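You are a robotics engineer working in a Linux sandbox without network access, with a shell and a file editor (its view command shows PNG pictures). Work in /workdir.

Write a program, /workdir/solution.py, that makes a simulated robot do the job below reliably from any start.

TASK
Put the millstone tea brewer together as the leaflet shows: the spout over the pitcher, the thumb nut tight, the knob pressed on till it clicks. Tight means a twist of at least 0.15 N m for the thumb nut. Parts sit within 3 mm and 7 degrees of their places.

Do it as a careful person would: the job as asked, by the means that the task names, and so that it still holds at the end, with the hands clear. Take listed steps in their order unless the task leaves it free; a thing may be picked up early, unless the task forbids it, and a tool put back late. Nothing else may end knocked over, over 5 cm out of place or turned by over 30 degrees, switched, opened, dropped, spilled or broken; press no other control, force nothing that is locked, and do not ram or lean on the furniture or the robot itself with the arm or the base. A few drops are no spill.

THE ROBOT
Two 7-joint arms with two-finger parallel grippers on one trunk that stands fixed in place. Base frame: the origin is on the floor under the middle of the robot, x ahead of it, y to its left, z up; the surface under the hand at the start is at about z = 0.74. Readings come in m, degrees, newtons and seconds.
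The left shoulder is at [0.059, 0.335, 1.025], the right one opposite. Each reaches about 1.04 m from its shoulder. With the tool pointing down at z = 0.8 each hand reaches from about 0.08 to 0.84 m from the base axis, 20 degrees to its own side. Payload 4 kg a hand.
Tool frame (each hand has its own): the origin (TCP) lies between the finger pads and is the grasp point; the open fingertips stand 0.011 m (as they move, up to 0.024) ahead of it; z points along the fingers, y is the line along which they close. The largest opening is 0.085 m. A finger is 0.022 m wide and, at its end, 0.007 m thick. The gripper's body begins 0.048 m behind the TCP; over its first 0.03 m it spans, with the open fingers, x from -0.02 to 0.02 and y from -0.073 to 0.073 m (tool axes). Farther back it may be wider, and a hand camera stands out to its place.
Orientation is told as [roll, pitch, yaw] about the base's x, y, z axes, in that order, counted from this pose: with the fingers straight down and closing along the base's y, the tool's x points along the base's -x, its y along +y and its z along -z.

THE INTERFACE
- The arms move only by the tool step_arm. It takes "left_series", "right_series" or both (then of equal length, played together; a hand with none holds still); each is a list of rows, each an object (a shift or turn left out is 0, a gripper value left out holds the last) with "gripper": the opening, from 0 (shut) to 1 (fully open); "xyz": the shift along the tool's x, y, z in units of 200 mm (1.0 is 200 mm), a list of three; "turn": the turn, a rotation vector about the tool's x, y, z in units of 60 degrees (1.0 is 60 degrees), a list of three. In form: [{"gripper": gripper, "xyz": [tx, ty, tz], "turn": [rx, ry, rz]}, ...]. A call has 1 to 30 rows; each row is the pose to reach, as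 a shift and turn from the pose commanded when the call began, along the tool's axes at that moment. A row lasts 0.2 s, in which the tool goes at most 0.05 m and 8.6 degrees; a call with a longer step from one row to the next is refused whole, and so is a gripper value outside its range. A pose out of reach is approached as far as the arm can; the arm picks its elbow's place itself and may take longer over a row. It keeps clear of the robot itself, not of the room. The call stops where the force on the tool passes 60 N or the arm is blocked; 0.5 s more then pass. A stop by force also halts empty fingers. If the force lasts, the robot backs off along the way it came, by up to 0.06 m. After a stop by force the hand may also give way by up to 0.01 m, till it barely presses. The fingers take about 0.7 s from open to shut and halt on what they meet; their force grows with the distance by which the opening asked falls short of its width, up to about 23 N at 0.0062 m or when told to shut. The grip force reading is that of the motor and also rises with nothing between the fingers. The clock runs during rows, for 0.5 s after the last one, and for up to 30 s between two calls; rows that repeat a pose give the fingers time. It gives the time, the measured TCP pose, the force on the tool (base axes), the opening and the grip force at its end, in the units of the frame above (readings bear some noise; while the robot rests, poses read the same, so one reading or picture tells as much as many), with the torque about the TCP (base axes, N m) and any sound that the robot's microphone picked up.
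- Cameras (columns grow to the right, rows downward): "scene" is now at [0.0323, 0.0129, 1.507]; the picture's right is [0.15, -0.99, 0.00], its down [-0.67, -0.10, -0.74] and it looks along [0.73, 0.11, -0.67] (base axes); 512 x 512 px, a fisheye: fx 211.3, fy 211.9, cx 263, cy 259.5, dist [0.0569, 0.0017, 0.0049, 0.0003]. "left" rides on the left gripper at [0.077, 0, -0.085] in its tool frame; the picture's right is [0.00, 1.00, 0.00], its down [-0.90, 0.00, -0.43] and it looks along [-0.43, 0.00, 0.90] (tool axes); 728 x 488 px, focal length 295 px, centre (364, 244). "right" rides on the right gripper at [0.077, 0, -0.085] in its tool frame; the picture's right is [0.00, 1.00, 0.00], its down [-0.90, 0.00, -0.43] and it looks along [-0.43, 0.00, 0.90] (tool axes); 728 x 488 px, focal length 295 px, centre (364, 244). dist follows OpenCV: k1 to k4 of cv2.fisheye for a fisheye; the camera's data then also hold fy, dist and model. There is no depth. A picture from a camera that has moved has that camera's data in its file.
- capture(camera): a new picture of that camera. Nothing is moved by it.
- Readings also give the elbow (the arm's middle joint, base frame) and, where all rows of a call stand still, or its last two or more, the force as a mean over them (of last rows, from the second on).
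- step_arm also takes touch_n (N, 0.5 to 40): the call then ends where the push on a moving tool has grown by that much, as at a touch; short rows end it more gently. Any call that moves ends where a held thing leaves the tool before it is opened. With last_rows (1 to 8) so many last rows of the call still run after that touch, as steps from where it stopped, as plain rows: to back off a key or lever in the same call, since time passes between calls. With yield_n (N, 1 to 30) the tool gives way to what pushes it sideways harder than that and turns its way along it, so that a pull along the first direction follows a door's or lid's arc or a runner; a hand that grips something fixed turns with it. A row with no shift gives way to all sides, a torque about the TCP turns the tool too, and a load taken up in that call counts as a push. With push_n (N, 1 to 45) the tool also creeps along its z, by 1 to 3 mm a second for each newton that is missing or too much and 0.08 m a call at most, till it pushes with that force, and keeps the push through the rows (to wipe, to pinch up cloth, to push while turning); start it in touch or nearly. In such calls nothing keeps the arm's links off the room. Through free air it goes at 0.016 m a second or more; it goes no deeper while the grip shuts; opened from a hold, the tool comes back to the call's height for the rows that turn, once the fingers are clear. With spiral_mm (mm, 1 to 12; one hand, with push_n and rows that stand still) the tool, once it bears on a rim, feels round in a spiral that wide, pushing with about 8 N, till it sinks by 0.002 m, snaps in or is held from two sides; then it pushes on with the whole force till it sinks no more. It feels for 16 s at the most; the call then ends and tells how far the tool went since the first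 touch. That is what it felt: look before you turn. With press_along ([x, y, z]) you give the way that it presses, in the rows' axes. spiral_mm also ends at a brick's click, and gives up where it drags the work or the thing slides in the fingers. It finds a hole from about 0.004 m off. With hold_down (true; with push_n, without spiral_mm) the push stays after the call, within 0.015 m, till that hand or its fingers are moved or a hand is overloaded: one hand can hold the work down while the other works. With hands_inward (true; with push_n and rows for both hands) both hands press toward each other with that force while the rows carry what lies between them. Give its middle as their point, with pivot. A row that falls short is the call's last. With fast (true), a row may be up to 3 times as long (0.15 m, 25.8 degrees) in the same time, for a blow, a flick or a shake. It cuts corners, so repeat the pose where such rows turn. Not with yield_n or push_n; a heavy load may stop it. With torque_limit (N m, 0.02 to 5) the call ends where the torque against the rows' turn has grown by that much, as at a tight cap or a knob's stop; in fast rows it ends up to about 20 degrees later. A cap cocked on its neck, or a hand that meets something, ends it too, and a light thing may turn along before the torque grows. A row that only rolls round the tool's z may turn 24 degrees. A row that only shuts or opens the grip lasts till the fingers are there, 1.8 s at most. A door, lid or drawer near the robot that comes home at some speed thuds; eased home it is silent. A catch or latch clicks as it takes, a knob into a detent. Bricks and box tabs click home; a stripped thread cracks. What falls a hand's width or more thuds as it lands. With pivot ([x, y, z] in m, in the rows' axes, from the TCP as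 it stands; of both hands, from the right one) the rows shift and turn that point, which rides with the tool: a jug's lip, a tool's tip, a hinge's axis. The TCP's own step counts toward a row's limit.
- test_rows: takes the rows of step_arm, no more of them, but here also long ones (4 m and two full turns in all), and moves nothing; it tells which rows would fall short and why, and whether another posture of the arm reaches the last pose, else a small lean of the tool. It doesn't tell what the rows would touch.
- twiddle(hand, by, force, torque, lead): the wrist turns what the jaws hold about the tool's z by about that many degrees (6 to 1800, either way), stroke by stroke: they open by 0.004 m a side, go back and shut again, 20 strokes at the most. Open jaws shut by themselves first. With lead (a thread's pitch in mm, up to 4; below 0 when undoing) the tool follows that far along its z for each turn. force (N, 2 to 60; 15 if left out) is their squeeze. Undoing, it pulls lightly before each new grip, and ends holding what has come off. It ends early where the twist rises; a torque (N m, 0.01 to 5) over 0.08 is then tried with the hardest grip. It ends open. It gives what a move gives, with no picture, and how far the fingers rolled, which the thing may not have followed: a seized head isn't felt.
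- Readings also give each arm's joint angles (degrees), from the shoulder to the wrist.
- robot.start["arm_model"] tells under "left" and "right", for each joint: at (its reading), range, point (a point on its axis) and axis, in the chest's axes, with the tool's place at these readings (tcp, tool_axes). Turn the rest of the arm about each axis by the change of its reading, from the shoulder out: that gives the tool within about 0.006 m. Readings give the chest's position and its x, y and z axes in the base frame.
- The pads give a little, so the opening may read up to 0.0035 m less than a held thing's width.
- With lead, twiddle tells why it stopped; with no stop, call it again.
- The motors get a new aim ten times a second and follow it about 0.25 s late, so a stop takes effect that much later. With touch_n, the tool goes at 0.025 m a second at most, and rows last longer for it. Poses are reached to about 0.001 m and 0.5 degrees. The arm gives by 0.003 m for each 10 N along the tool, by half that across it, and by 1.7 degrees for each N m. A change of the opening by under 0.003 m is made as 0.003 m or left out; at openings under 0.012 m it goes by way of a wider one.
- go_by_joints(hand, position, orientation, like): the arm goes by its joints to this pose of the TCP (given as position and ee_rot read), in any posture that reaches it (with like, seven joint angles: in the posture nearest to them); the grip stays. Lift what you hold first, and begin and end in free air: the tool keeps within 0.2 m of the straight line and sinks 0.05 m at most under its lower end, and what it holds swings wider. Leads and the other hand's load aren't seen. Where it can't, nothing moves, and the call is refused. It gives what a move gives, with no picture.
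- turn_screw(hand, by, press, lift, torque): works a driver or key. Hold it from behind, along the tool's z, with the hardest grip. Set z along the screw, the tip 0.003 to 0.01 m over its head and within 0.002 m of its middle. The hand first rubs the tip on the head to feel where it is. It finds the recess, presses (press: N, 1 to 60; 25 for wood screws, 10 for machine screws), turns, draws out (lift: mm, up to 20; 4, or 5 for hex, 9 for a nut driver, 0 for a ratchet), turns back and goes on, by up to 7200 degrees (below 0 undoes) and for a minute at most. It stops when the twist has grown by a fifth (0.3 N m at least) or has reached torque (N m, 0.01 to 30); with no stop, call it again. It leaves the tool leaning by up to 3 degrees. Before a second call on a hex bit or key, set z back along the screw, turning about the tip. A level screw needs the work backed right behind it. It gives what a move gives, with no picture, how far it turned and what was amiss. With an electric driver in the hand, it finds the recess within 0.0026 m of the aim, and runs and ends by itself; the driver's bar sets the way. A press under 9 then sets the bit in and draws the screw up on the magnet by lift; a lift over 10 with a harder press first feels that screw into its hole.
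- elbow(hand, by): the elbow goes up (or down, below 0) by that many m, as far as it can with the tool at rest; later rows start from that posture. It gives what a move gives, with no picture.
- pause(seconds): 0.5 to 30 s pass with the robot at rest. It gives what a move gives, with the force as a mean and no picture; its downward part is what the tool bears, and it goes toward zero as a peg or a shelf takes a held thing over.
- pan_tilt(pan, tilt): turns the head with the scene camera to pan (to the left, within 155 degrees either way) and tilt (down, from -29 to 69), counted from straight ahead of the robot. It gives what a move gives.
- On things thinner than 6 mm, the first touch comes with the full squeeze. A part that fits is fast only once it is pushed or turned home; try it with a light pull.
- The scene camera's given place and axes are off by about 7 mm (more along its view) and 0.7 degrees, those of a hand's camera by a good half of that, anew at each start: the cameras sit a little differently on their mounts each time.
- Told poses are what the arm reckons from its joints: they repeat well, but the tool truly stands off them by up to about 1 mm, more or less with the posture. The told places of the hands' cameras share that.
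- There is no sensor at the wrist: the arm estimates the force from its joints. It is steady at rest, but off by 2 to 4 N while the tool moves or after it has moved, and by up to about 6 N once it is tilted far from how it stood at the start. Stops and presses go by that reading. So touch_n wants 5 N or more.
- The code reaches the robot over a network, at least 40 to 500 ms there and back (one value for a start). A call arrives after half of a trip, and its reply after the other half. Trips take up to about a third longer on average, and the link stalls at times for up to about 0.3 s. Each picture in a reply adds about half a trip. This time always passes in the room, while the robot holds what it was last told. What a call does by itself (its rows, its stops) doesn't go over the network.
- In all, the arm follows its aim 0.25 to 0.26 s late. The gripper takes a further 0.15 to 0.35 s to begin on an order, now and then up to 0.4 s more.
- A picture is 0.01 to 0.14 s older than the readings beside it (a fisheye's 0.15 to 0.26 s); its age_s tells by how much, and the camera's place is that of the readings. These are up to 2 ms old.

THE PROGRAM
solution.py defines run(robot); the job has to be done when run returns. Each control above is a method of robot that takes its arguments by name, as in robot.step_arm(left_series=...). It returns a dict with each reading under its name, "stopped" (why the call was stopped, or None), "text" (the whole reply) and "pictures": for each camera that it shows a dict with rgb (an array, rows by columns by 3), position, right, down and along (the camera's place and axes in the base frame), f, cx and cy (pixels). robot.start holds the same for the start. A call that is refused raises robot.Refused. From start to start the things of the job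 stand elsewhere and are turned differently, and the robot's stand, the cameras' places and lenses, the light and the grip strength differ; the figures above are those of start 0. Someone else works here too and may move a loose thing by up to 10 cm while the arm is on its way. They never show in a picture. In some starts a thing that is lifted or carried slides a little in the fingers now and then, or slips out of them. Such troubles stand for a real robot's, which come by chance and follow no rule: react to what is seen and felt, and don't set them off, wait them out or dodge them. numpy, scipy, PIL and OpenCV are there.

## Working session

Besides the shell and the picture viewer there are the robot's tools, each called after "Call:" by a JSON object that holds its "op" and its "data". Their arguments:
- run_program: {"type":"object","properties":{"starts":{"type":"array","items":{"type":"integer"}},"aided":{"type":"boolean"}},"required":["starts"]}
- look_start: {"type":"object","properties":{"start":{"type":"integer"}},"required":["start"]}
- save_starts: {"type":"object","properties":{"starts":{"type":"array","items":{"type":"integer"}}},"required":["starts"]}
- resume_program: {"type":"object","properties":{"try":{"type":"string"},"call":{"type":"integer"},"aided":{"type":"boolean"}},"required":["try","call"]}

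Start 0 reads:
clock: 0.0
left_position: [0.4894, 0.2362, 0.9923]
left_ee_rot: [0.0, 0.0, 0.0]
left_wrist_force: [0.0, 0.0, 0.0]
left_wrist_torque: [0.0, 0.0, 0.0]
left_grip_width: 0.0851
left_grip_force: 0.0
left_joint angles: [-10.2, 24.0, -32.5, 90.4, 13.5, 69.5, 155.2]
left_elbow: [0.2241, 0.3661, 1.4108]
right_position: [0.5313, -0.116, 0.988]
right_ee_rot: [0.0, -0.1, -0.1]
right_wrist_force: [0.0, 0.0, 0.0]
right_wrist_torque: [0.0, 0.0, 0.0]
right_grip_width: 0.0851
right_grip_force: 0.0
right_joint angles: [4.9, 35.2, -35.0, 74.7, 19.9, 76.1, 140.3]
right_elbow: [0.299, -0.316, 1.371]
chest position: [0.0001, -0.0, 1.0248]
chest axes: [[1.0, 0.0, 0.0], [0.0, 1.0, 0.0], [0.0, 0.0, 1.0]]
head pan, tilt: [8.4, 42.4]
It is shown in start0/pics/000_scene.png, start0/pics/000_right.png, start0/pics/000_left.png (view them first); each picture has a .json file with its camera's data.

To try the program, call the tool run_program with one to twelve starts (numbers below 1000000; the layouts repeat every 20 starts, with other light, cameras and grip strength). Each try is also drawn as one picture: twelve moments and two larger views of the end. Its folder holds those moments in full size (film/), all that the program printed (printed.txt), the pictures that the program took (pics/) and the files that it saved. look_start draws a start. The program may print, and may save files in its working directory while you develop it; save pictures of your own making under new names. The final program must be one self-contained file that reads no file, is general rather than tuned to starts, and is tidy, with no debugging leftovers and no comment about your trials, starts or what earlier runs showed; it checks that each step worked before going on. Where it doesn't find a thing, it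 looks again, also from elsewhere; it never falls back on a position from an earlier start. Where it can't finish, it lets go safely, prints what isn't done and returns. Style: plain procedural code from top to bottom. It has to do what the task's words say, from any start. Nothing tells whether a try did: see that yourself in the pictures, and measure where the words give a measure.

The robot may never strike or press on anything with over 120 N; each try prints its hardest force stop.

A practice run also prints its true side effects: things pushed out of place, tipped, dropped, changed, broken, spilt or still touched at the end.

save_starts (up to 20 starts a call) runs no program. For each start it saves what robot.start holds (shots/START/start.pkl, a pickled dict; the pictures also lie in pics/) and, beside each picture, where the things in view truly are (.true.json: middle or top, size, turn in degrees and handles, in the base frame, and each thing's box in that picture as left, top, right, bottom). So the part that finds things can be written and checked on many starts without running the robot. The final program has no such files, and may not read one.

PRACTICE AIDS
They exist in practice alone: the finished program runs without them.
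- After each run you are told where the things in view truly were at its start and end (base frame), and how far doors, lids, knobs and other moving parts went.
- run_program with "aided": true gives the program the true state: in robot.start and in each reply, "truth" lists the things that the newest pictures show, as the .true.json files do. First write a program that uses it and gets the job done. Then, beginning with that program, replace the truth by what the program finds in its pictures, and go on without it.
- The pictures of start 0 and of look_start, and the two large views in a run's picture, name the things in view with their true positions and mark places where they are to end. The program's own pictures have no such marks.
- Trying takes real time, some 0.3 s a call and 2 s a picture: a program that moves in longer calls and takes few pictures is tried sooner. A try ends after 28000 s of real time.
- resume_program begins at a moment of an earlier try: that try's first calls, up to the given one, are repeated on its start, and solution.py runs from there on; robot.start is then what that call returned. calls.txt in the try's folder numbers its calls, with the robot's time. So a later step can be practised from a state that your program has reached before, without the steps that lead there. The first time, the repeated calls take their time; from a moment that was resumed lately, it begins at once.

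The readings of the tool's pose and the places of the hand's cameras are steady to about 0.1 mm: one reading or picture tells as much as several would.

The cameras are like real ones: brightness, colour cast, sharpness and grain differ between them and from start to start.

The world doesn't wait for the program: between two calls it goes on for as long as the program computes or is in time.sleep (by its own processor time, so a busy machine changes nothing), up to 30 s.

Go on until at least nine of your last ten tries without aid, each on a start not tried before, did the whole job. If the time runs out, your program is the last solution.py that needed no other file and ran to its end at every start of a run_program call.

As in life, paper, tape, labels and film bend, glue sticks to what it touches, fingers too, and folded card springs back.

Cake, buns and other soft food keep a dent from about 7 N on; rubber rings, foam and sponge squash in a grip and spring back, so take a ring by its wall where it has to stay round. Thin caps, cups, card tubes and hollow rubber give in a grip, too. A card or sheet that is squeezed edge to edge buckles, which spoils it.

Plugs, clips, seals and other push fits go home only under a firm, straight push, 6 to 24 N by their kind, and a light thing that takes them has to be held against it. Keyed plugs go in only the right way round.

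```bash
cd /workdir; ls -laR . | head -50; cat start0/pics/*.json; nproc; free -g; python3 -c "import cv2, scipy, numpy; print(cv2.__version__, scipy.__version__, numpy.__version__)"; pip list 2>/dev/null
```

```text
.:
total 16
drwxr-xr-x  4 agent agent 4096 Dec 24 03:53 .
drwxr-xr-x 22 root  root  4096 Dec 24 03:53 ..
drwxr-xr-x  2 agent agent 4096 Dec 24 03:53 pics
drwxr-xr-x  3 agent agent 4096 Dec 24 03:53 start0

./pics:
total 8
drwxr-xr-x 2 agent agent 4096 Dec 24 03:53 .
drwxr-xr-x 4 agent agent 4096 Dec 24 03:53 ..

./start0:
total 12
drwxr-xr-x 3 agent agent 4096 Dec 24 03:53 .
drwxr-xr-x 4 agent agent 4096 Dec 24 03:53 ..
drwxr-xr-x 2 agent agent 4096 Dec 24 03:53 pics

./start0/pics:
total 1276
drwxr-xr-x 2 agent agent   4096 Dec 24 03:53 .
drwxr-xr-x 3 agent agent   4096 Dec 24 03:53 ..
-rw-r--r-- 1 agent agent    195 Jan  1  1970 000_left.json
-rw-r--r-- 1 agent agent 520121 Jan  1  1970 000_left.png
-rw-r--r-- 1 agent agent    196 Jan  1  1970 000_right.json
-rw-r--r-- 1 agent agent 437072 Jan  1  1970 000_right.png
-rw-r--r-- 1 agent agent    272 Jan  1  1970 000_scene.json
-rw-r--r-- 1 agent agent 325556 Jan  1  1970 000_scene.png
{"position": [0.4125, 0.2362, 1.0769], "right": [-0.0007, 1.0, 0.0004], "down": [0.9025, 0.0004, 0.4307], "along": [0.4308, 0.0007, -0.9025], "f": 295.0, "cx": 364.0, "cy": 244.0, "age_s": 0.041}{"position": [0.4544, -0.1156, 1.0716], "right": [0.0002, 1.0, 0.0006], "down": [0.9019, -0.0005, 0.4319], "along": [0.4319, 0.0004, -0.9019], "f": 295.0, "cx": 364.0, "cy": 244.0, "age_s": 0.016}{"position": [0.0323, 0.0129, 1.507], "right": [0.1453, -0.9894, 0.0], "down": [-0.6676, -0.0981, -0.7381], "along": [0.7302, 0.1073, -0.6747], "f": 211.3, "cx": 263.0, "cy": 259.5, "fy": 211.9, "dist": [0.0569, 0.0017, 0.0049, 0.0003], "model":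 "fisheye", "age_s": 0.161}2
               total        used        free      shared  buff/cache   available
Mem:               3           0           3           0           0           3
Swap:              0           0           0
4.12.0 1.16.1 2.3.5
```

View /workdir/start0/pics/000_scene.png

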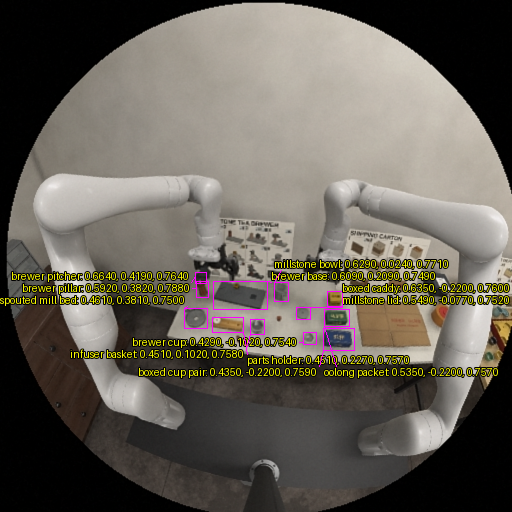

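View /workdir/start0/pics/000_right.png

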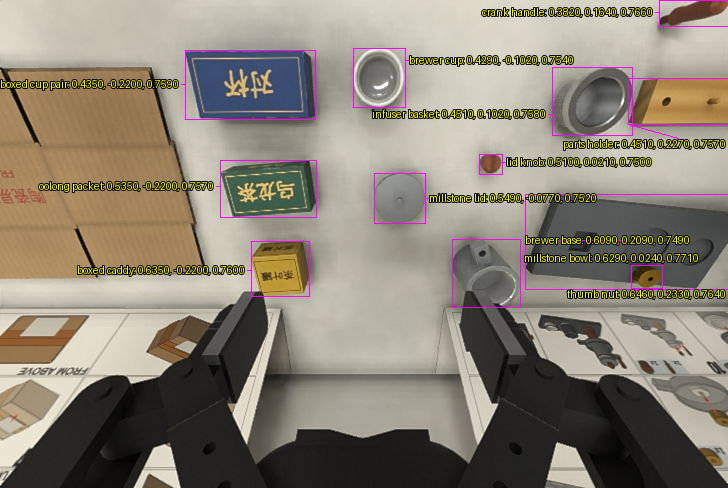

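View /workdir/start0/pics/000_left.png

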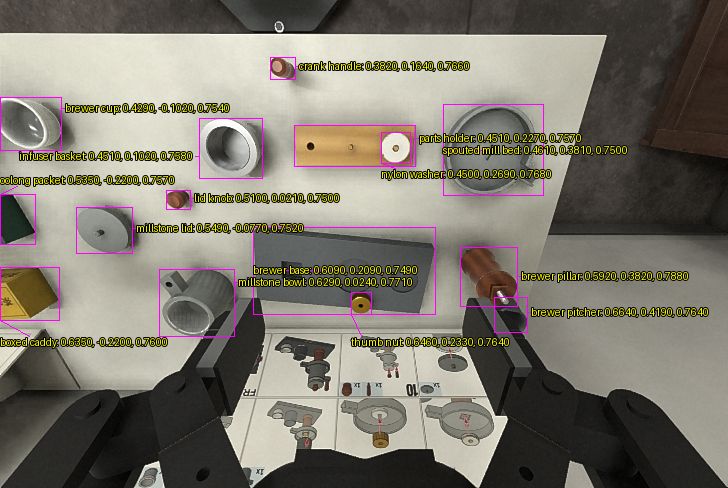

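Call:
{"op": "save_starts", "data": {"starts": [0,1,2,3,4,5,6,7,8,9,10,11,12,13,14,15,16,17,18,19]}}

```text
shots/0: start.pkl, pics/000_scene.true.json, pics/000_right.true.json, pics/000_left.true.json
shots/1: start.pkl, pics/000_scene.true.json, pics/000_right.true.json, pics/000_left.true.json
shots/2: start.pkl, pics/000_scene.true.json, pics/000_right.true.json, pics/000_left.true.json
shots/3: start.pkl, pics/000_scene.true.json, pics/000_right.true.json, pics/000_left.true.json
shots/4: start.pkl, pics/000_scene.true.json, pics/000_right.true.json, pics/000_left.true.json
shots/5: start.pkl, pics/000_scene.true.json, pics/000_right.true.json, pics/000_left.true.json
shots/6: start.pkl, pics/000_scene.true.json, pics/000_right.true.json, pics/000_left.true.json
shots/7: start.pkl, pics/000_scene.true.json, pics/000_right.true.json, pics/000_left.true.json
shots/8: start.pkl, pics/000_scene.true.json, pics/000_right.true.json, pics/000_left.true.json
shots/9: start.pkl, pics/000_scene.true.json, pics/000_right.true.json, pics/000_left.true.json
shots/10: start.pkl, pics/000_scene.true.json, pics/000_right.true.json, pics/000_left.true.json
shots/11: start.pkl, pics/000_scene.true.json, pics/000_right.true.json, pics/000_left.true.json
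shots/12: start.pkl, pics/000_scene.true.json, pics/000_right.true.json, pics/000_left.true.json
shots/13: start.pkl, pics/000_scene.true.json, pics/000_right.true.json, pics/000_left.true.json
shots/14: start.pkl, pics/000_scene.true.json, pics/000_right.true.json, pics/000_left.true.json
shots/15: start.pkl, pics/000_scene.true.json, pics/000_right.true.json, pics/000_left.true.json
shots/16: start.pkl, pics/000_scene.true.json, pics/000_right.true.json, pics/000_left.true.json
shots/17: start.pkl, pics/000_scene.true.json, pics/000_right.true.json, pics/000_left.true.json
shots/18: start.pkl, pics/000_scene.true.json, pics/000_right.true.json, pics/000_left.true.json
shots/19: start.pkl, pics/000_scene.true.json, pics/000_right.true.json, pics/000_left.true.json
```

Call:
{"op": "look_start", "data": {"start": 1}}

```text
clock: 0.0
left_position: [0.4877, 0.2403, 1.0683]
left_ee_rot: [-0.1, 0.0, 0.0]
left_wrist_force: [0.0, 0.0, 0.0]
left_wrist_torque: [0.0, 0.0, 0.0]
left_grip_width: 0.0853
left_grip_force: 0.1
left_joint angles: [-21.0, 24.7, -50.8, 80.2, 19.0, 83.8, 150.8]
left_elbow: [0.217, 0.399, 1.409]
right_position: [0.4999, -0.2163, 1.0378]
right_ee_rot: [0.0, -0.2, -0.1]
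right_wrist_force: [0.0, 0.0, 0.0]
right_wrist_torque: [0.0, 0.0, 0.0]
right_grip_width: 0.0853
right_grip_force: 0.1
right_joint angles: [-21.6, 32.3, -61.4, 81.3, 28.3, 82.7, 140.5]
right_elbow: [0.2609, -0.4188, 1.3841]
chest position: [-0.0001, 0.0001, 1.0249]
chest axes: [[1.0, 0.0, 0.0], [0.0, 1.0, 0.0], [0.0, 0.0, 1.0]]
head pan, tilt: [-1.6, 49.5]
pictures: runs/002_start1/pics/000_scene.png, runs/002_start1/pics/000_right.png, runs/002_start1/pics/000_left.png
```

```bash
cd /workdir; ls -R shots/0 runs; cat shots/0/pics/000_left.true.json; echo; cat shots/0/pics/000_scene.true.json; python3 -c "
import pickle
d=pickle.load(open('shots/0/start.pkl','rb'))
for k,v in d.items():
    if k!='pictures': print(k,v)
for k,v in d['pictures'].items(): print(k,{a:b for a,b in v.items() if a!='rgb'})
"
```

```text
runs:
002_start1

runs/002_start1:
pics

runs/002_start1/pics:
000_left.json
000_left.png
000_right.json
000_right.png
000_scene.json
000_scene.png

shots/0:
pics
start.pkl

shots/0/pics:
000_left.json
000_left.png
000_left.true.json
000_right.json
000_right.png
000_right.true.json
000_scene.json
000_scene.png
000_scene.true.json
{"time_s": 0.0, "things": [{"name": "brewer base", "centre": [0.609, 0.209, 0.749], "size": [0.22, 0.1, 0.018], "yaw": 84.0, "tilt": 0, "foot_top_z": [0.74, 0.758], "box": [253, 227, 435, 314]}, {"name": "brewer pillar", "centre": [0.592, 0.382, 0.788], "size": [0.042, 0.042, 0.096], "yaw": -86.0, "tilt": 0, "foot_top_z": [0.74, 0.836], "box": [460, 247, 517, 306]}, {"name": "brewer pitcher", "centre": [0.664, 0.419, 0.764], "size": [0.05, 0.05, 0.048], "yaw": -160.0, "tilt": 0, "foot_top_z": [0.74, 0.788], "box": [494, 297, 527, 332]}, {"name": "brewer cup", "centre": [0.429, -0.102, 0.754], "size": [0.048, 0.048, 0.028], "yaw": -57.0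, "tilt": 0, "foot_top_z": [0.74, 0.768], "box": [0, 97, 61, 150]}, {"name": "spouted mill bed", "centre": [0.461, 0.381, 0.75], "size": [0.116, 0.091, 0.02], "yaw": 63.0, "tilt": 0, "foot_top_z": [0.74, 0.76], "box": [443, 104, 543, 195]}, {"name": "nylon washer", "centre": [0.45, 0.269, 0.768], "size": [0.029, 0.029, 0.005], "yaw": 90.0, "tilt": 0, "foot_top_z": [0.766, 0.771], "box": [381, 132, 410, 163]}, {"name": "millstone bowl", "centre": [0.629, 0.024, 0.771], "size": [0.083, 0.06, 0.062], "yaw": -159.0, "tilt": 0, "foot_top_z": [0.74, 0.802], "box": [159, 269, 234, 336]}, {"name": "crank handle", "centre": [0.382, 0.164, 0.766], "size": [0.015, 0.015, 0.053], "yaw": -123.0, "tilt": 0, "foot_top_z": [0.74, 0.793], "box": [270, 57, 295, 79]}, {"name": "infuser basket", "centre": [0.451, 0.102, 0.758], "size": [0.057, 0.057, 0.037], "yaw": 68.0, "tilt": 0, "foot_top_z": [0.74, 0.777], "box": [199, 118, 262, 178]}, {"name": "millstone lid", "centre": [0.549, -0.077, 0.752], "size": [0.058, 0.058, 0.024], "yaw": 84.0, "tilt": 0, "foot_top_z": [0.74, 0.764], "box": [76, 207, 132, 253]}, {"name": "thumb nut", "centre": [0.646, 0.233, 0.764], "size": [0.026, 0.026, 0.013], "yaw": -99.0, "tilt": 0, "foot_top_z": [0.758, 0.771], "box": [351, 292, 371, 314]}, {"name": "lid knob", "centre": [0.51, 0.021, 0.75], "size": [0.02, 0.02, 0.02], "yaw": 69.0, "tilt": 0, "foot_top_z": [0.74, 0.76], "box": [166, 190, 190, 209]}, {"name": "parts holder", "centre": [0.451, 0.227, 0.757], "size": [0.124, 0.04, 0.034], "yaw": -90.0, "tilt": 0, "foot_top_z": [0.74, 0.774], "box": [294, 125, 415, 166]}, {"name": "oolong packet", "centre": [0.535, -0.22, 0.757], "size": [0.088, 0.05, 0.034], "yaw": -86.0, "tilt": 0, "foot_top_z": [0.74, 0.774], "box": [0, 194, 35, 244]}, {"name": "boxed cup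 pair", "centre": [0.435, -0.22, 0.759], "size": [0.104, 0.054, 0.038], "yaw": -90.0, "tilt": 0, "foot_top_z": [0.74, 0.778]}, {"name": "boxed caddy", "centre": [0.635, -0.22, 0.76], "size": [0.054, 0.054, 0.04], "yaw": -86.0, "tilt": 0, "foot_top_z": [0.74, 0.78], "box": [0, 267, 59, 320]}]}
{"time_s": 0.0, "things": [{"name": "brewer base", "centre": [0.609, 0.209, 0.749], "size": [0.22, 0.1, 0.018], "yaw": 84.0, "tilt": 0, "foot_top_z": [0.74, 0.758], "box": [213, 281, 267, 309]}, {"name": "brewer pillar", "centre": [0.592, 0.382, 0.788], "size": [0.042, 0.042, 0.096], "yaw": -86.0, "tilt": 0, "foot_top_z": [0.74, 0.836], "box": [196, 281, 208, 297]}, {"name": "brewer pitcher", "centre": [0.664, 0.419, 0.764], "size": [0.05, 0.05, 0.048], "yaw": -160.0, "tilt": 0, "foot_top_z": [0.74, 0.788], "box": [195, 272, 206, 283]}, {"name": "brewer cup", "centre": [0.429, -0.102, 0.754], "size": [0.048, 0.048, 0.028], "yaw": -57.0, "tilt": 0, "foot_top_z": [0.74, 0.768], "box": [303, 332, 316, 344]}, {"name": "spouted mill bed", "centre": [0.461, 0.381, 0.75], "size": [0.116, 0.091, 0.02], "yaw": 63.0, "tilt": 0, "foot_top_z": [0.74, 0.76], "box": [184, 308, 207, 328]}, {"name": "nylon washer", "centre": [0.45, 0.269, 0.768], "size": [0.029, 0.029, 0.005], "yaw": 90.0, "tilt": 0, "foot_top_z": [0.766, 0.771]}, {"name": "millstone bowl", "centre": [0.629, 0.024, 0.771], "size": [0.083, 0.06, 0.062], "yaw": -159.0, "tilt": 0, "foot_top_z": [0.74, 0.802], "box": [274, 282, 288, 301]}, {"name": "crank handle", "centre": [0.382, 0.164, 0.766], "size": [0.015, 0.015, 0.053], "yaw": -123.0, "tilt": 0, "foot_top_z": [0.74, 0.793]}, {"name": "infuser basket", "centre": [0.451, 0.102, 0.758], "size": [0.057, 0.057, 0.037], "yaw": 68.0, "tilt": 0, "foot_top_z": [0.74, 0.777], "box": [250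, 319, 264, 334]}, {"name": "millstone lid", "centre": [0.549, -0.077, 0.752], "size": [0.058, 0.058, 0.024], "yaw": 84.0, "tilt": 0, "foot_top_z": [0.74, 0.764], "box": [296, 307, 310, 319]}, {"name": "thumb nut", "centre": [0.646, 0.233, 0.764], "size": [0.026, 0.026, 0.013], "yaw": -99.0, "tilt": 0, "foot_top_z": [0.758, 0.771]}, {"name": "lid knob", "centre": [0.51, 0.021, 0.75], "size": [0.02, 0.02, 0.02], "yaw": 69.0, "tilt": 0, "foot_top_z": [0.74, 0.76]}, {"name": "parts holder", "centre": [0.451, 0.227, 0.757], "size": [0.124, 0.04, 0.034], "yaw": -90.0, "tilt": 0, "foot_top_z": [0.74, 0.774], "box": [212, 317, 243, 332]}, {"name": "oolong packet", "centre": [0.535, -0.22, 0.757], "size": [0.088, 0.05, 0.034], "yaw": -86.0, "tilt": 0, "foot_top_z": [0.74, 0.774], "box": [324, 309, 349, 326]}, {"name": "boxed cup pair", "centre": [0.435, -0.22, 0.759], "size": [0.104, 0.054, 0.038], "yaw": -90.0, "tilt": 0, "foot_top_z": [0.74, 0.778], "box": [323, 328, 354, 350]}, {"name": "boxed caddy", "centre": [0.635, -0.22, 0.76], "size": [0.054, 0.054, 0.04], "yaw": -86.0, "tilt": 0, "foot_top_z": [0.74, 0.78], "box": [327, 291, 342, 307]}]}stopped None
text clock: 0.0
left_position: [0.4894, 0.2362, 0.9923]
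left_ee_rot: [0.0, 0.0, 0.0]
left_wrist_force: [0.0, 0.0, 0.0]
left_wrist_torque: [0.0, 0.0, 0.0]
left_grip_width: 0.0851
left_grip_force: 0.0
left_joint angles: [-10.2, 24.0, -32.5, 90.4, 13.5, 69.5, 155.2]
left_elbow: [0.2241, 0.3661, 1.4108]
right_position: [0.5313, -0.116, 0.988]
right_ee_rot: [0.0, -0.1, -0.1]
right_wrist_force: [0.0, 0.0, 0.0]
right_wrist_torque: [0.0, 0.0, 0.0]
right_grip_width: 0.0851
right_grip_force: 0.0
right_joint angles: [4.9, 35.2, -35.0, 74.7, 19.9, 76.1, 140.3]
right_elbow: [0.299, -0.316, 1.371]
chest position: [0.0001, -0.0, 1.0248]
chest axes: [[1.0, 0.0, 0.0], [0.0, 1.0, 0.0], [0.0, 0.0, 1.0]]
head pan, tilt: [8.4, 42.4]
clock 0.0
left_position [0.4894, 0.2362, 0.9923]
left_ee_rot [0.0, 0.0, 0.0]
left_wrist_force [0.0, 0.0, 0.0]
left_wrist_torque [0.0, 0.0, 0.0]
left_grip_width 0.0851
left_grip_force 0.0
left_joint angles [-10.2, 24.0, -32.5, 90.4, 13.5, 69.5, 155.2]
left_elbow [0.2241, 0.3661, 1.4108]
right_position [0.5313, -0.116, 0.988]
right_ee_rot [0.0, -0.1, -0.1]
right_wrist_force [0.0, 0.0, 0.0]
right_wrist_torque [0.0, 0.0, 0.0]
right_grip_width 0.0851
right_grip_force 0.0
right_joint angles [4.9, 35.2, -35.0, 74.7, 19.9, 76.1, 140.3]
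right_elbow [0.299, -0.316, 1.371]
chest position [0.0001, -0.0, 1.0248]
chest axes [[1.0, 0.0, 0.0], [0.0, 1.0, 0.0], [0.0, 0.0, 1.0]]
head pan, tilt [8.4, 42.4]
arm_model {'left': {'at': [-10.17, 24.02, -32.49, 90.41, 13.52, 69.52, 155.17], 'range': [[-175.0, 175.0], [-126.0, 126.0], [-175.0, 175.0], [2.0, 145.0], [-175.0, 175.0], [-117.0, 117.0], [-175.0, 175.0]], 'point': [[0.06, 0.33, -0.1284], [0.0591, 0.3353, 0.0], [0.1422, 0.3567, 0.1922], [0.2244, 0.366, 0.3857], [0.3995, 0.2781, 0.3142], [0.4895, 0.2363, 0.2771], [0.4894, 0.2362, 0.1097]], 'axis': [[0.0, 0.0, -1.0], [-0.1765, 0.9843, 0.0], [0.4007, 0.0719, 0.9134], [0.3341, 0.9168, -0.2187], [0.8503, -0.3932, -0.3499], [0.4199, 0.9076, 0.0004], [0.0002, 0.0003, -1.0]], 'slides': [False, False, False, False, False, False, False], 'tcp': [0.4895, 0.2363, -0.0324], 'tool_axes': [[-1.0, 0.0, -0.0002], [0.0, 1.0, 0.0003], [0.0002, 0.0003, -1.0]]}, 'right': {'at': [4.94, 35.21, -34.96, 74.67, 19.94, 76.05, 140.28], 'range': [[-175.0, 175.0], [-126.0, 126.0], [-175.0, 175.0], [2.0, 145.0], [-175.0, 175.0], [-117.0, 117.0], [-175.0, 175.0]], 'point': [[0.06, -0.33, -0.1284], [0.0605, -0.3354, 0.0], [0.1819, -0.3313, 0.1719], [0.2993, -0.3159, 0.3459], [0.4517, -0.1818, 0.298], [0.5308, -0.1161, 0.2726], [0.531, -0.1159, 0.1052]], 'axis': [[0.0, 0.0, 1.0], [-0.0861, 0.9963, 0.0], [-0.5745, -0.0496, -0.817], [-0.537, 0.7762, 0.3304], [-0.7477, -0.6193, 0.2397], [-0.638, 0.77, -0.0007], [-0.0015, -0.0004, 1.0]], 'slides': [False, False, False, False, False, False, False], 'tcp': [0.5312, -0.1159, -0.0369], 'tool_axes': [[-1.0, 0.0012, -0.0015], [0.0012, 1.0, 0.0004], [0.0015, 0.0004, -1.0]]}}
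scene {'position': array([0.0323, 0.0129, 1.507 ]), 'right': array([ 0.1453, -0.9894,  0.    ]), 'down': array([-0.6676, -0.0981, -0.7381]), 'along': array([ 0.7302,  0.1073, -0.6747]), 'f': 211.3, 'cx': 263.0, 'cy': 259.5, 'fy': 211.9, 'dist': array([0.0569, 0.0017, 0.0049, 0.0003]), 'model': 'fisheye', 'age_s': 0.161}
right {'position': array([ 0.4544, -0.1156,  1.0716]), 'right': array([2.e-04, 1.e+00, 6.e-04]), 'down': array([ 9.019e-01, -5.000e-04,  4.319e-01]), 'along': array([ 4.319e-01,  4.000e-04, -9.019e-01]), 'f': 295.0, 'cx': 364.0, 'cy': 244.0, 'age_s': 0.016}
left {'position': array([0.4125, 0.2362, 1.0769]), 'right': array([-7.e-04,  1.e+00,  4.e-04]), 'down': array([9.025e-01, 4.000e-04, 4.307e-01]), 'along': array([ 4.308e-01,  7.000e-04, -9.025e-01]), 'f': 295.0, 'cx': 364.0, 'cy': 244.0, 'age_s': 0.041}
```

View /workdir/runs/002_start1/pics/000_scene.png

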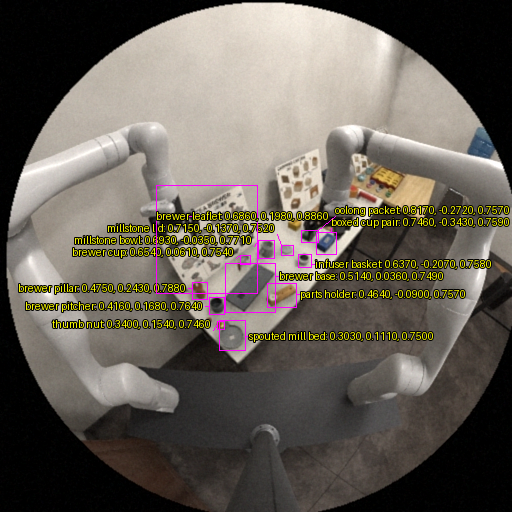

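View /workdir/runs/002_start1/pics/000_left.png

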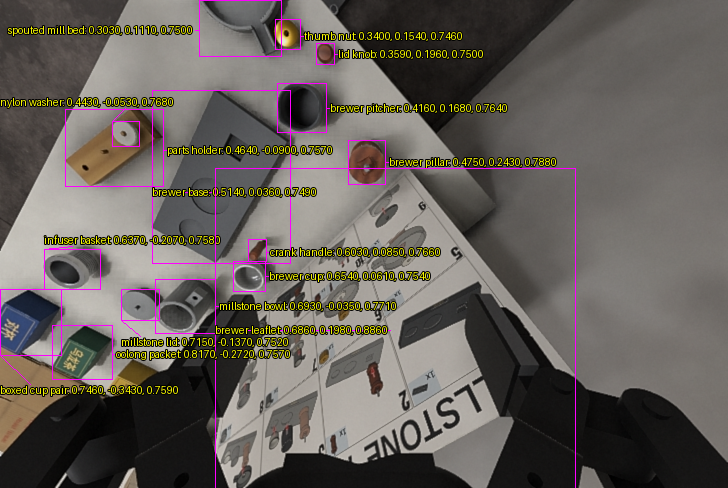

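View /workdir/runs/002_start1/pics/000_right.png

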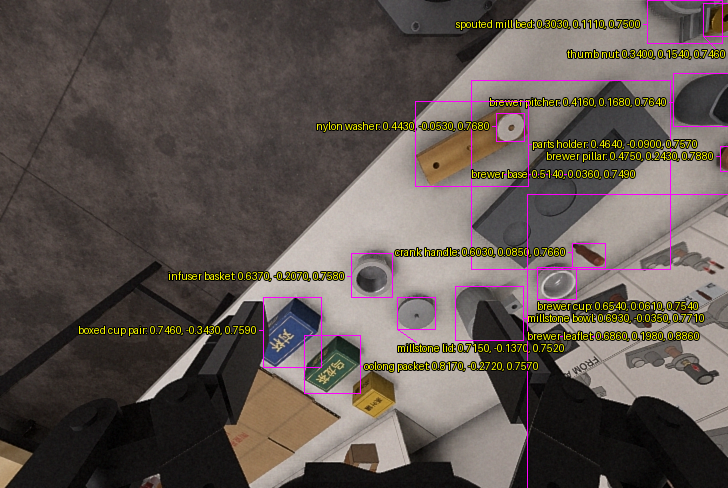

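```bash
cd /workdir; mkdir -p dev; cat > dev/tab.py <<'E'
import json,pickle,glob,numpy as np
def things(s):
    T={}
    for c in ['scene','left','right']:
        for t in json.load(open(f'/workdir/shots/{s}/pics/000_{c}.true.json'))['things']: T[t['name']]=t
    return T
if __name__=='__main__':
    A=[things(s) for s in range(20)]
    names=sorted({n for T in A for n in T})
    for n in names:
        print(n)
        for s,T in enumerate(A):
            if n in T:
                t=T[n]; print('  ',s,t['centre'],t['size'],t['yaw'],t['tilt'],{k:v for k,v in t.items() if k not in('name','centre','size','yaw','tilt','box','foot_top_z')} or '')
E
python3 dev/tab.py > dev/tab.txt; grep -v '^ ' dev/tab.txt; python3 - <<'E'
import sys; sys.path.insert(0,'/workdir/dev')
from tab import *
A=[things(s) for s in range(20)]
for n in ['brewer base','brewer leaflet']:
    print(n)
    for s,T in enumerate(A):
        if n in T: t=T[n]; print('  ',s,t['centre'],t['size'],t['yaw'],t['tilt'],t['foot_top_z'])
names=sorted({n for T in A for n in T})
for n in names:
    print(n, sum(n in T for T in A), {(tuple(T[n]['size']),T[n]['tilt'],tuple(T[n]['foot_top_z'])) for T in A if n in T})
for s in range(20):
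    d=pickle.load(open(f'/workdir/shots/{s}/start.pkl','rb'))
    print(s,d['left_position'],d['right_position'],d['chest position'],d['head pan, tilt'])
import cv2
for c in ['scene']:
    ims=[cv2.imread(f'/workdir/shots/{s}/pics/000_{c}.png')[130:430,100:420] for s in range(20)]
    cv2.imwrite('/workdir/pics/sheet_scene.png',np.vstack([np.hstack(ims[i*5:i*5+5]) for i in range(4)]))
E
```

```text
boxed caddy
boxed cup pair
brewer base
brewer cup
brewer leaflet
brewer pillar
brewer pitcher
carton leaflet
crank handle
infuser basket
lid knob
millstone bowl
millstone lid
nylon washer
oolong packet
parts holder
shipping carton left top flap
brewer base
   0 [0.609, 0.209, 0.749] [0.22, 0.1, 0.018] 84.0 0 [0.74, 0.758]
   1 [0.514, 0.036, 0.749] [0.22, 0.1, 0.018] -37.0 0 [0.74, 0.758]
   2 [0.508, 0.213, 0.749] [0.22, 0.1, 0.018] -86.0 0 [0.74, 0.758]
   3 [0.472, 0.119, 0.749] [0.22, 0.1, 0.018] -91.0 0 [0.74, 0.758]
   4 [0.515, 0.205, 0.749] [0.22, 0.1, 0.018] -90.0 0 [0.74, 0.758]
   5 [0.467, 0.145, 0.749] [0.22, 0.1, 0.018] -88.0 0 [0.74, 0.758]
   6 [0.459, 0.028, 0.749] [0.22, 0.1, 0.018] -94.0 0 [0.74, 0.758]
   7 [0.405, 0.217, 0.749] [0.22, 0.1, 0.018] -88.0 0 [0.74, 0.758]
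   8 [0.387, 0.134, 0.749] [0.22, 0.1, 0.018] -94.0 0 [0.74, 0.758]
   9 [0.401, 0.081, 0.749] [0.22, 0.1, 0.018] -93.0 0 [0.74, 0.758]
   10 [0.554, 0.023, 0.749] [0.22, 0.1, 0.018] -84.0 0 [0.74, 0.758]
   11 [0.44, 0.096, 0.749] [0.22, 0.1, 0.018] -97.0 0 [0.74, 0.758]
   12 [0.443, -0.018, 0.749] [0.22, 0.1, 0.018] -88.0 0 [0.74, 0.758]
   13 [0.406, 0.099, 0.749] [0.22, 0.1, 0.018] -87.0 0 [0.74, 0.758]
   14 [0.415, 0.005, 0.749] [0.22, 0.1, 0.018] -90.0 0 [0.74, 0.758]
   15 [0.41, 0.098, 0.749] [0.22, 0.1, 0.018] -92.0 0 [0.74, 0.758]
   16 [0.515, 0.155, 0.749] [0.22, 0.1, 0.018] -90.0 0 [0.74, 0.758]
   17 [0.515, 0.155, 0.749] [0.22, 0.1, 0.018] -90.0 0 [0.74, 0.758]
   18 [0.407, 0.045, 0.749] [0.22, 0.1, 0.018] -92.0 0 [0.74, 0.758]
   19 [0.529, 0.154, 0.749] [0.22, 0.1, 0.018] -91.0 0 [0.74, 0.758]
brewer leaflet
   1 [0.686, 0.198, 0.886] [0.42, 0.131, 0.292] -45.0 0 [0.74, 1.032]
   2 [0.722, 0.205, 0.886] [0.42, 0.131, 0.292] -90.0 0 [0.74, 1.032]
   3 [0.675, 0.155, 0.886] [0.42, 0.131, 0.292] -90.0 0 [0.74, 1.032]
   5 [0.68, 0.138, 0.886] [0.42, 0.131, 0.292] -90.0 0 [0.74, 1.032]
   6 [0.671, 0.031, 0.886] [0.42, 0.131, 0.292] -90.0 0 [0.74, 1.032]
   7 [0.626, 0.17, 0.886] [0.42, 0.131, 0.292] -91.0 0 [0.74, 1.032]
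   8 [0.625, 0.155, 0.886] [0.42, 0.131, 0.292] -90.0 0 [0.74, 1.032]
   9 [0.625, 0.105, 0.886] [0.42, 0.131, 0.292] -90.0 0 [0.74, 1.032]
   10 [0.775, 0.055, 0.886] [0.42, 0.131, 0.292] -90.0 0 [0.74, 1.032]
   11 [0.675, 0.105, 0.886] [0.42, 0.131, 0.292] -90.0 0 [0.74, 1.032]
   12 [0.676, -0.001, 0.886] [0.42, 0.131, 0.292] -89.0 0 [0.74, 1.032]
   13 [0.616, 0.057, 0.886] [0.42, 0.131, 0.292] -86.0 0 [0.74, 1.032]
   14 [0.628, -0.007, 0.886] [0.42, 0.131, 0.292] -89.0 0 [0.74, 1.032]
   15 [0.625, 0.105, 0.886] [0.42, 0.131, 0.292] -90.0 0 [0.74, 1.032]
   16 [0.727, 0.161, 0.886] [0.42, 0.131, 0.292] -90.0 0 [0.74, 1.032]
   17 [0.725, 0.155, 0.886] [0.42, 0.131, 0.292] -90.0 0 [0.74, 1.032]
   18 [0.629, 0.023, 0.886] [0.42, 0.131, 0.292] -90.0 0 [0.74, 1.032]
   19 [0.722, 0.148, 0.886] [0.42, 0.131, 0.292] -91.0 0 [0.74, 1.032]
boxed caddy 17 {((0.054, 0.054, 0.04), 0, (0.74, 0.78))}
boxed cup pair 12 {((0.104, 0.054, 0.038), 0, (0.74, 0.778))}
brewer base 20 {((0.22, 0.1, 0.018), 0, (0.74, 0.758))}
brewer cup 20 {((0.048, 0.048, 0.028), 0, (0.74, 0.768))}
brewer leaflet 18 {((0.42, 0.131, 0.292), 0, (0.74, 1.032))}
brewer pillar 20 {((0.042, 0.042, 0.096), 0, (0.74, 0.836))}
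brewer pitcher 20 {((0.05, 0.05, 0.048), 0, (0.74, 0.788))}
carton leaflet 2 {((0.42, 0.131, 0.292), 0, (0.74, 1.032))}
crank handle 18 {((0.015, 0.015, 0.053), 0, (0.74, 0.793))}
infuser basket 20 {((0.057, 0.057, 0.037), 0, (0.74, 0.777))}
lid knob 20 {((0.02, 0.02, 0.02), 0, (0.74, 0.76))}
millstone bowl 20 {((0.083, 0.06, 0.062), 0, (0.74, 0.802))}
millstone lid 20 {((0.058, 0.058, 0.024), 0, (0.74, 0.764))}
nylon washer 18 {((0.029, 0.029, 0.005), 0, (0.766, 0.771))}
oolong packet 20 {((0.088, 0.05, 0.034), 0, (0.74, 0.774))}
parts holder 13 {((0.124, 0.04, 0.034), 0, (0.74, 0.774))}Traceback (most recent call last):
  File "/workdir/dev/tab.py", line 14, in <module>
    t=T[n]; print('  ',s,t['centre'],t['size'],t['yaw'],t['tilt'],{k:v for k,v in t.items() if k not in('name','centre','size','yaw','tilt','box','foot_top_z')} or '')
                                     ~^^^^^^^^
KeyError: 'size'
Traceback (most recent call last):
  File "<stdin>", line 10, in <module>
KeyError: 'size'
```

View /workdir/pics/sheet_scene.png

```text
The path /workdir/pics/sheet_scene.png does not exist. Please provide a valid path.
```

```bash
cd /workdir; python3 - <<'E'
import sys; sys.path.insert(0,'/workdir/dev')
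from tab import *
A=[things(s) for s in range(20)]
names=sorted({n for T in A for n in T})
for n in names[16:]:
    print(n, sum(n in T for T in A), {(tuple(T[n].get('size',[])),T[n].get('tilt'),tuple(T[n].get('foot_top_z',[]))) for T in A if n in T})
for s in range(20):
    d=pickle.load(open(f'/workdir/shots/{s}/start.pkl','rb'))
    print(s,d['left_position'],d['right_position'],d['chest position'],d['head pan, tilt'])
import cv2
for c in ['scene']:
    ims=[cv2.imread(f'/workdir/shots/{s}/pics/000_{c}.png')[130:430,100:420] for s in range(20)]
    cv2.imwrite('/workdir/pics/sheet_scene.png',np.vstack([np.hstack(ims[i*5:i*5+5]) for i in range(4)]))
E
```

```text
shipping carton left top flap 2 {((), None, ())}
spouted mill bed 20 {((0.116, 0.091, 0.02), 0, (0.74, 0.76))}
thumb nut 20 {((0.026, 0.026, 0.013), 0, (0.754, 0.767)), ((0.026, 0.026, 0.013), 0, (0.758, 0.771)), ((0.026, 0.026, 0.013), 0, (0.74, 0.753))}
0 [0.4894, 0.2362, 0.9923] [0.5313, -0.116, 0.988] [0.0001, -0.0, 1.0248] [8.4, 42.4]
1 [0.4877, 0.2403, 1.0683] [0.4999, -0.2163, 1.0378] [-0.0001, 0.0001, 1.0249] [-1.6, 49.5]
2 [0.4703, 0.2714, 1.0087] [0.532, -0.1118, 0.9993] [-0.0003, -0.0, 1.0248] [24.4, 51.8]
3 [0.5113, 0.1837, 1.0353] [0.4384, -0.1379, 1.0843] [0.0, -0.0002, 1.0247] [18.4, 49.5]
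4 [0.4717, 0.2707, 1.0473] [0.4422, -0.1265, 1.0416] [0.0001, -0.0001, 1.0247] [22.1, 52.2]
5 [0.4663, 0.2806, 1.0762] [0.4251, -0.1751, 1.0779] [-0.0, -0.0002, 1.0249] [40.5, 68.8]
6 [0.5294, 0.1234, 1.009] [0.553, -0.3305, 0.9899] [-0.0001, -0.0, 1.0246] [6.6, 59.8]
7 [0.4501, 0.3046, 1.0824] [0.5336, -0.1027, 1.0163] [-0.0001, -0.0002, 1.0247] [44.5, 60.4]
8 [0.5025, 0.2073, 0.9898] [0.5002, -0.2132, 1.0074] [0.0001, 0.0001, 1.0247] [0.6, 42.9]
9 [0.4992, 0.2142, 1.0199] [0.552, -0.2979, 0.9868] [0.0, -0.0, 1.0248] [18.3, 68.8]
10 [0.5376, 0.0758, 1.0095] [0.5048, -0.3723, 1.0232] [-0.0001, 0.0002, 1.0248] [9.0, 60.2]
11 [0.5102, 0.1869, 1.0239] [0.4877, -0.2402, 1.0429] [0.0001, -0.0, 1.0249] [22.3, 61.0]
12 [0.5376, 0.0821, 1.0007] [0.4404, -0.3187, 1.0851] [0.0, 0.0, 1.0248] [-7.2, 58.0]
13 [0.4354, 0.1483, 1.0654] [0.481, -0.2526, 1.0444] [-0.0, -0.0, 1.0247] [-4.4, 58.3]
14 [0.376, 0.0009, 1.0287] [0.4299, -0.4324, 1.0816] [-0.0001, 0.0001, 1.0249] [14.8, 44.3]
15 [0.5383, 0.2624, 0.9904] [0.5035, -0.2042, 1.0192] [-0.0001, 0.0, 1.0249] [38.1, 68.8]
16 [0.5209, 0.3492, 1.0517] [0.5318, -0.111, 0.9987] [-0.0, 0.0, 1.0248] [7.3, 59.1]
17 [0.4953, 0.224, 1.0522] [0.5132, -0.1784, 1.0156] [-0.0001, 0.0001, 1.0248] [2.1, 58.2]
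18 [0.3751, 0.0325, 1.0492] [0.464, -0.4219, 1.0537] [-0.0001, -0.0, 1.0249] [-10.5, 67.8]
19 [0.4776, 0.2601, 1.0631] [0.43, -0.1629, 1.0672] [0.0001, -0.0, 1.0245] [6.7, 53.2]
```

View /workdir/pics/sheet_scene.png

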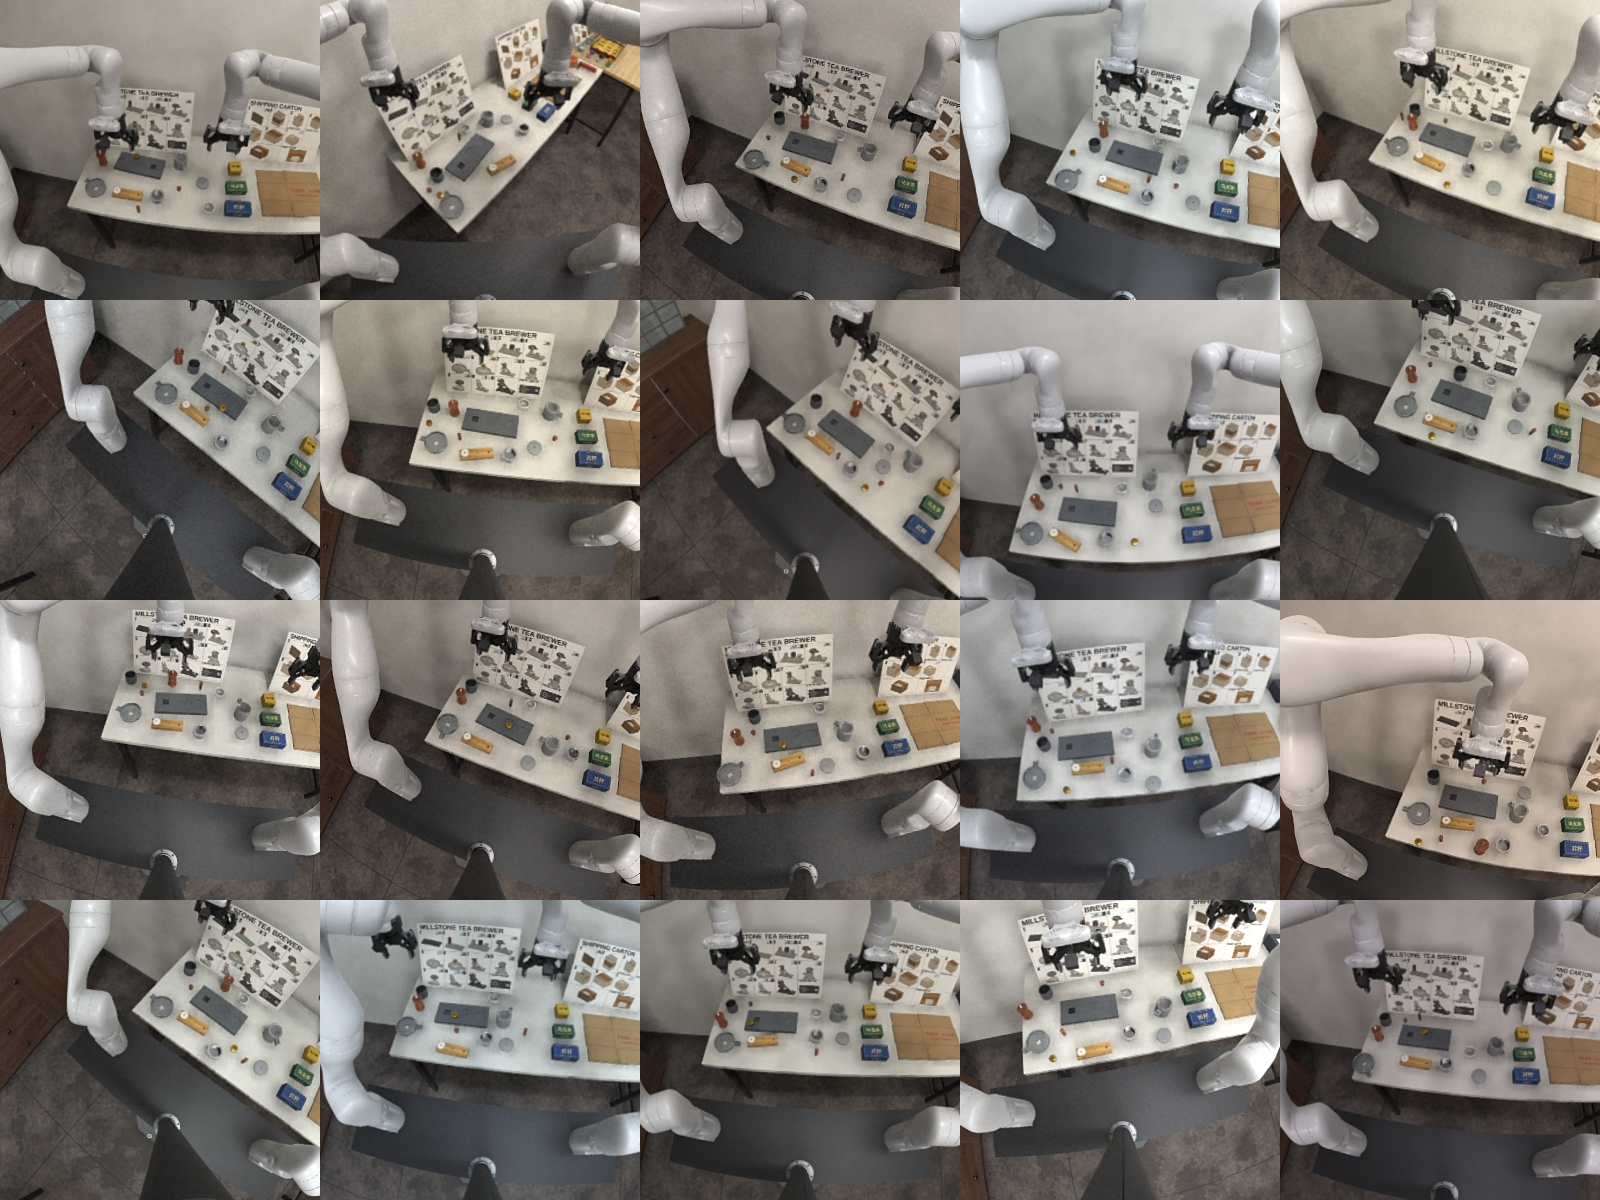

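```bash
cd /workdir; cat > dev/lib0.py <<'E'
import numpy as np, cv2, pickle
from scipy.spatial.transform import Rotation as Rot
R0=np.diag([-1.,1,-1])
def rpy(r,p,y): return Rot.from_euler('xyz',[r,p,y],degrees=True).as_matrix()@R0
S={}
def init(robot):
    S['robot']=robot; S['last']=robot.start
    for h in('left','right'):
        S[h]=[np.array(robot.start[h+'_position']),rpy(*robot.start[h+'_ee_rot'])]
def meas(h):
    r=S['last']; return np.array(r[h+'_position']),rpy(*r[h+'_ee_rot'])
def move(h,p=None,R=None,grip=None,step=0.045,ang=8.,hold=0,**kw):
    robot=S['robot']
    while True:
        p0,Rc=meas(h)
        pp=p0 if p is None else np.array(p,float); RR=Rc if R is None else R
        d=Rc.T@(pp-p0); w=Rot.from_matrix(Rc.T@RR).as_rotvec(degrees=True)
        n=max(1,int(np.ceil(max(np.linalg.norm(d)/step,np.linalg.norm(w)/ang))))
        m=min(n,30-hold)
        rows=[{'xyz':list(d*k/n/0.2),'turn':list(w*k/n/60)} for k in range(1,m+1)]
        rows+= [dict(rows[-1]) for _ in range(hold)]
        if grip is not None:
            for r in rows: r['gripper']=grip
        r=robot.step_arm(**{h+'_series':rows},**kw); S['last']=r
        if m==n or r['stopped']: return r
E
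cat dev/lib0.py > solution.py; cat >> solution.py <<'E'
def run(robot):
    init(robot)
    T={t['name']:t for t in robot.start['truth']}
    print(robot.start.keys())
    print(dir(robot))
    r=move('right',[0.4,-0.45,1.05])
    print(r['text']); print(r.keys(), r['pictures'].keys())
    R=rpy(0,-55,0)
    for p in [[0.5,0.155,1.02],[0.6,0.27,1.02],[0.6,0.155,1.02],[0.6,0.04,1.02],[0.58,0.04,0.92],[0.58,0.155,0.92],[0.58,0.27,0.92]]:
        r=move('left',p,R); print(r['text'])
        r=robot.capture(camera='left'); print(r['text'])
E
```

```text
(no output)
```

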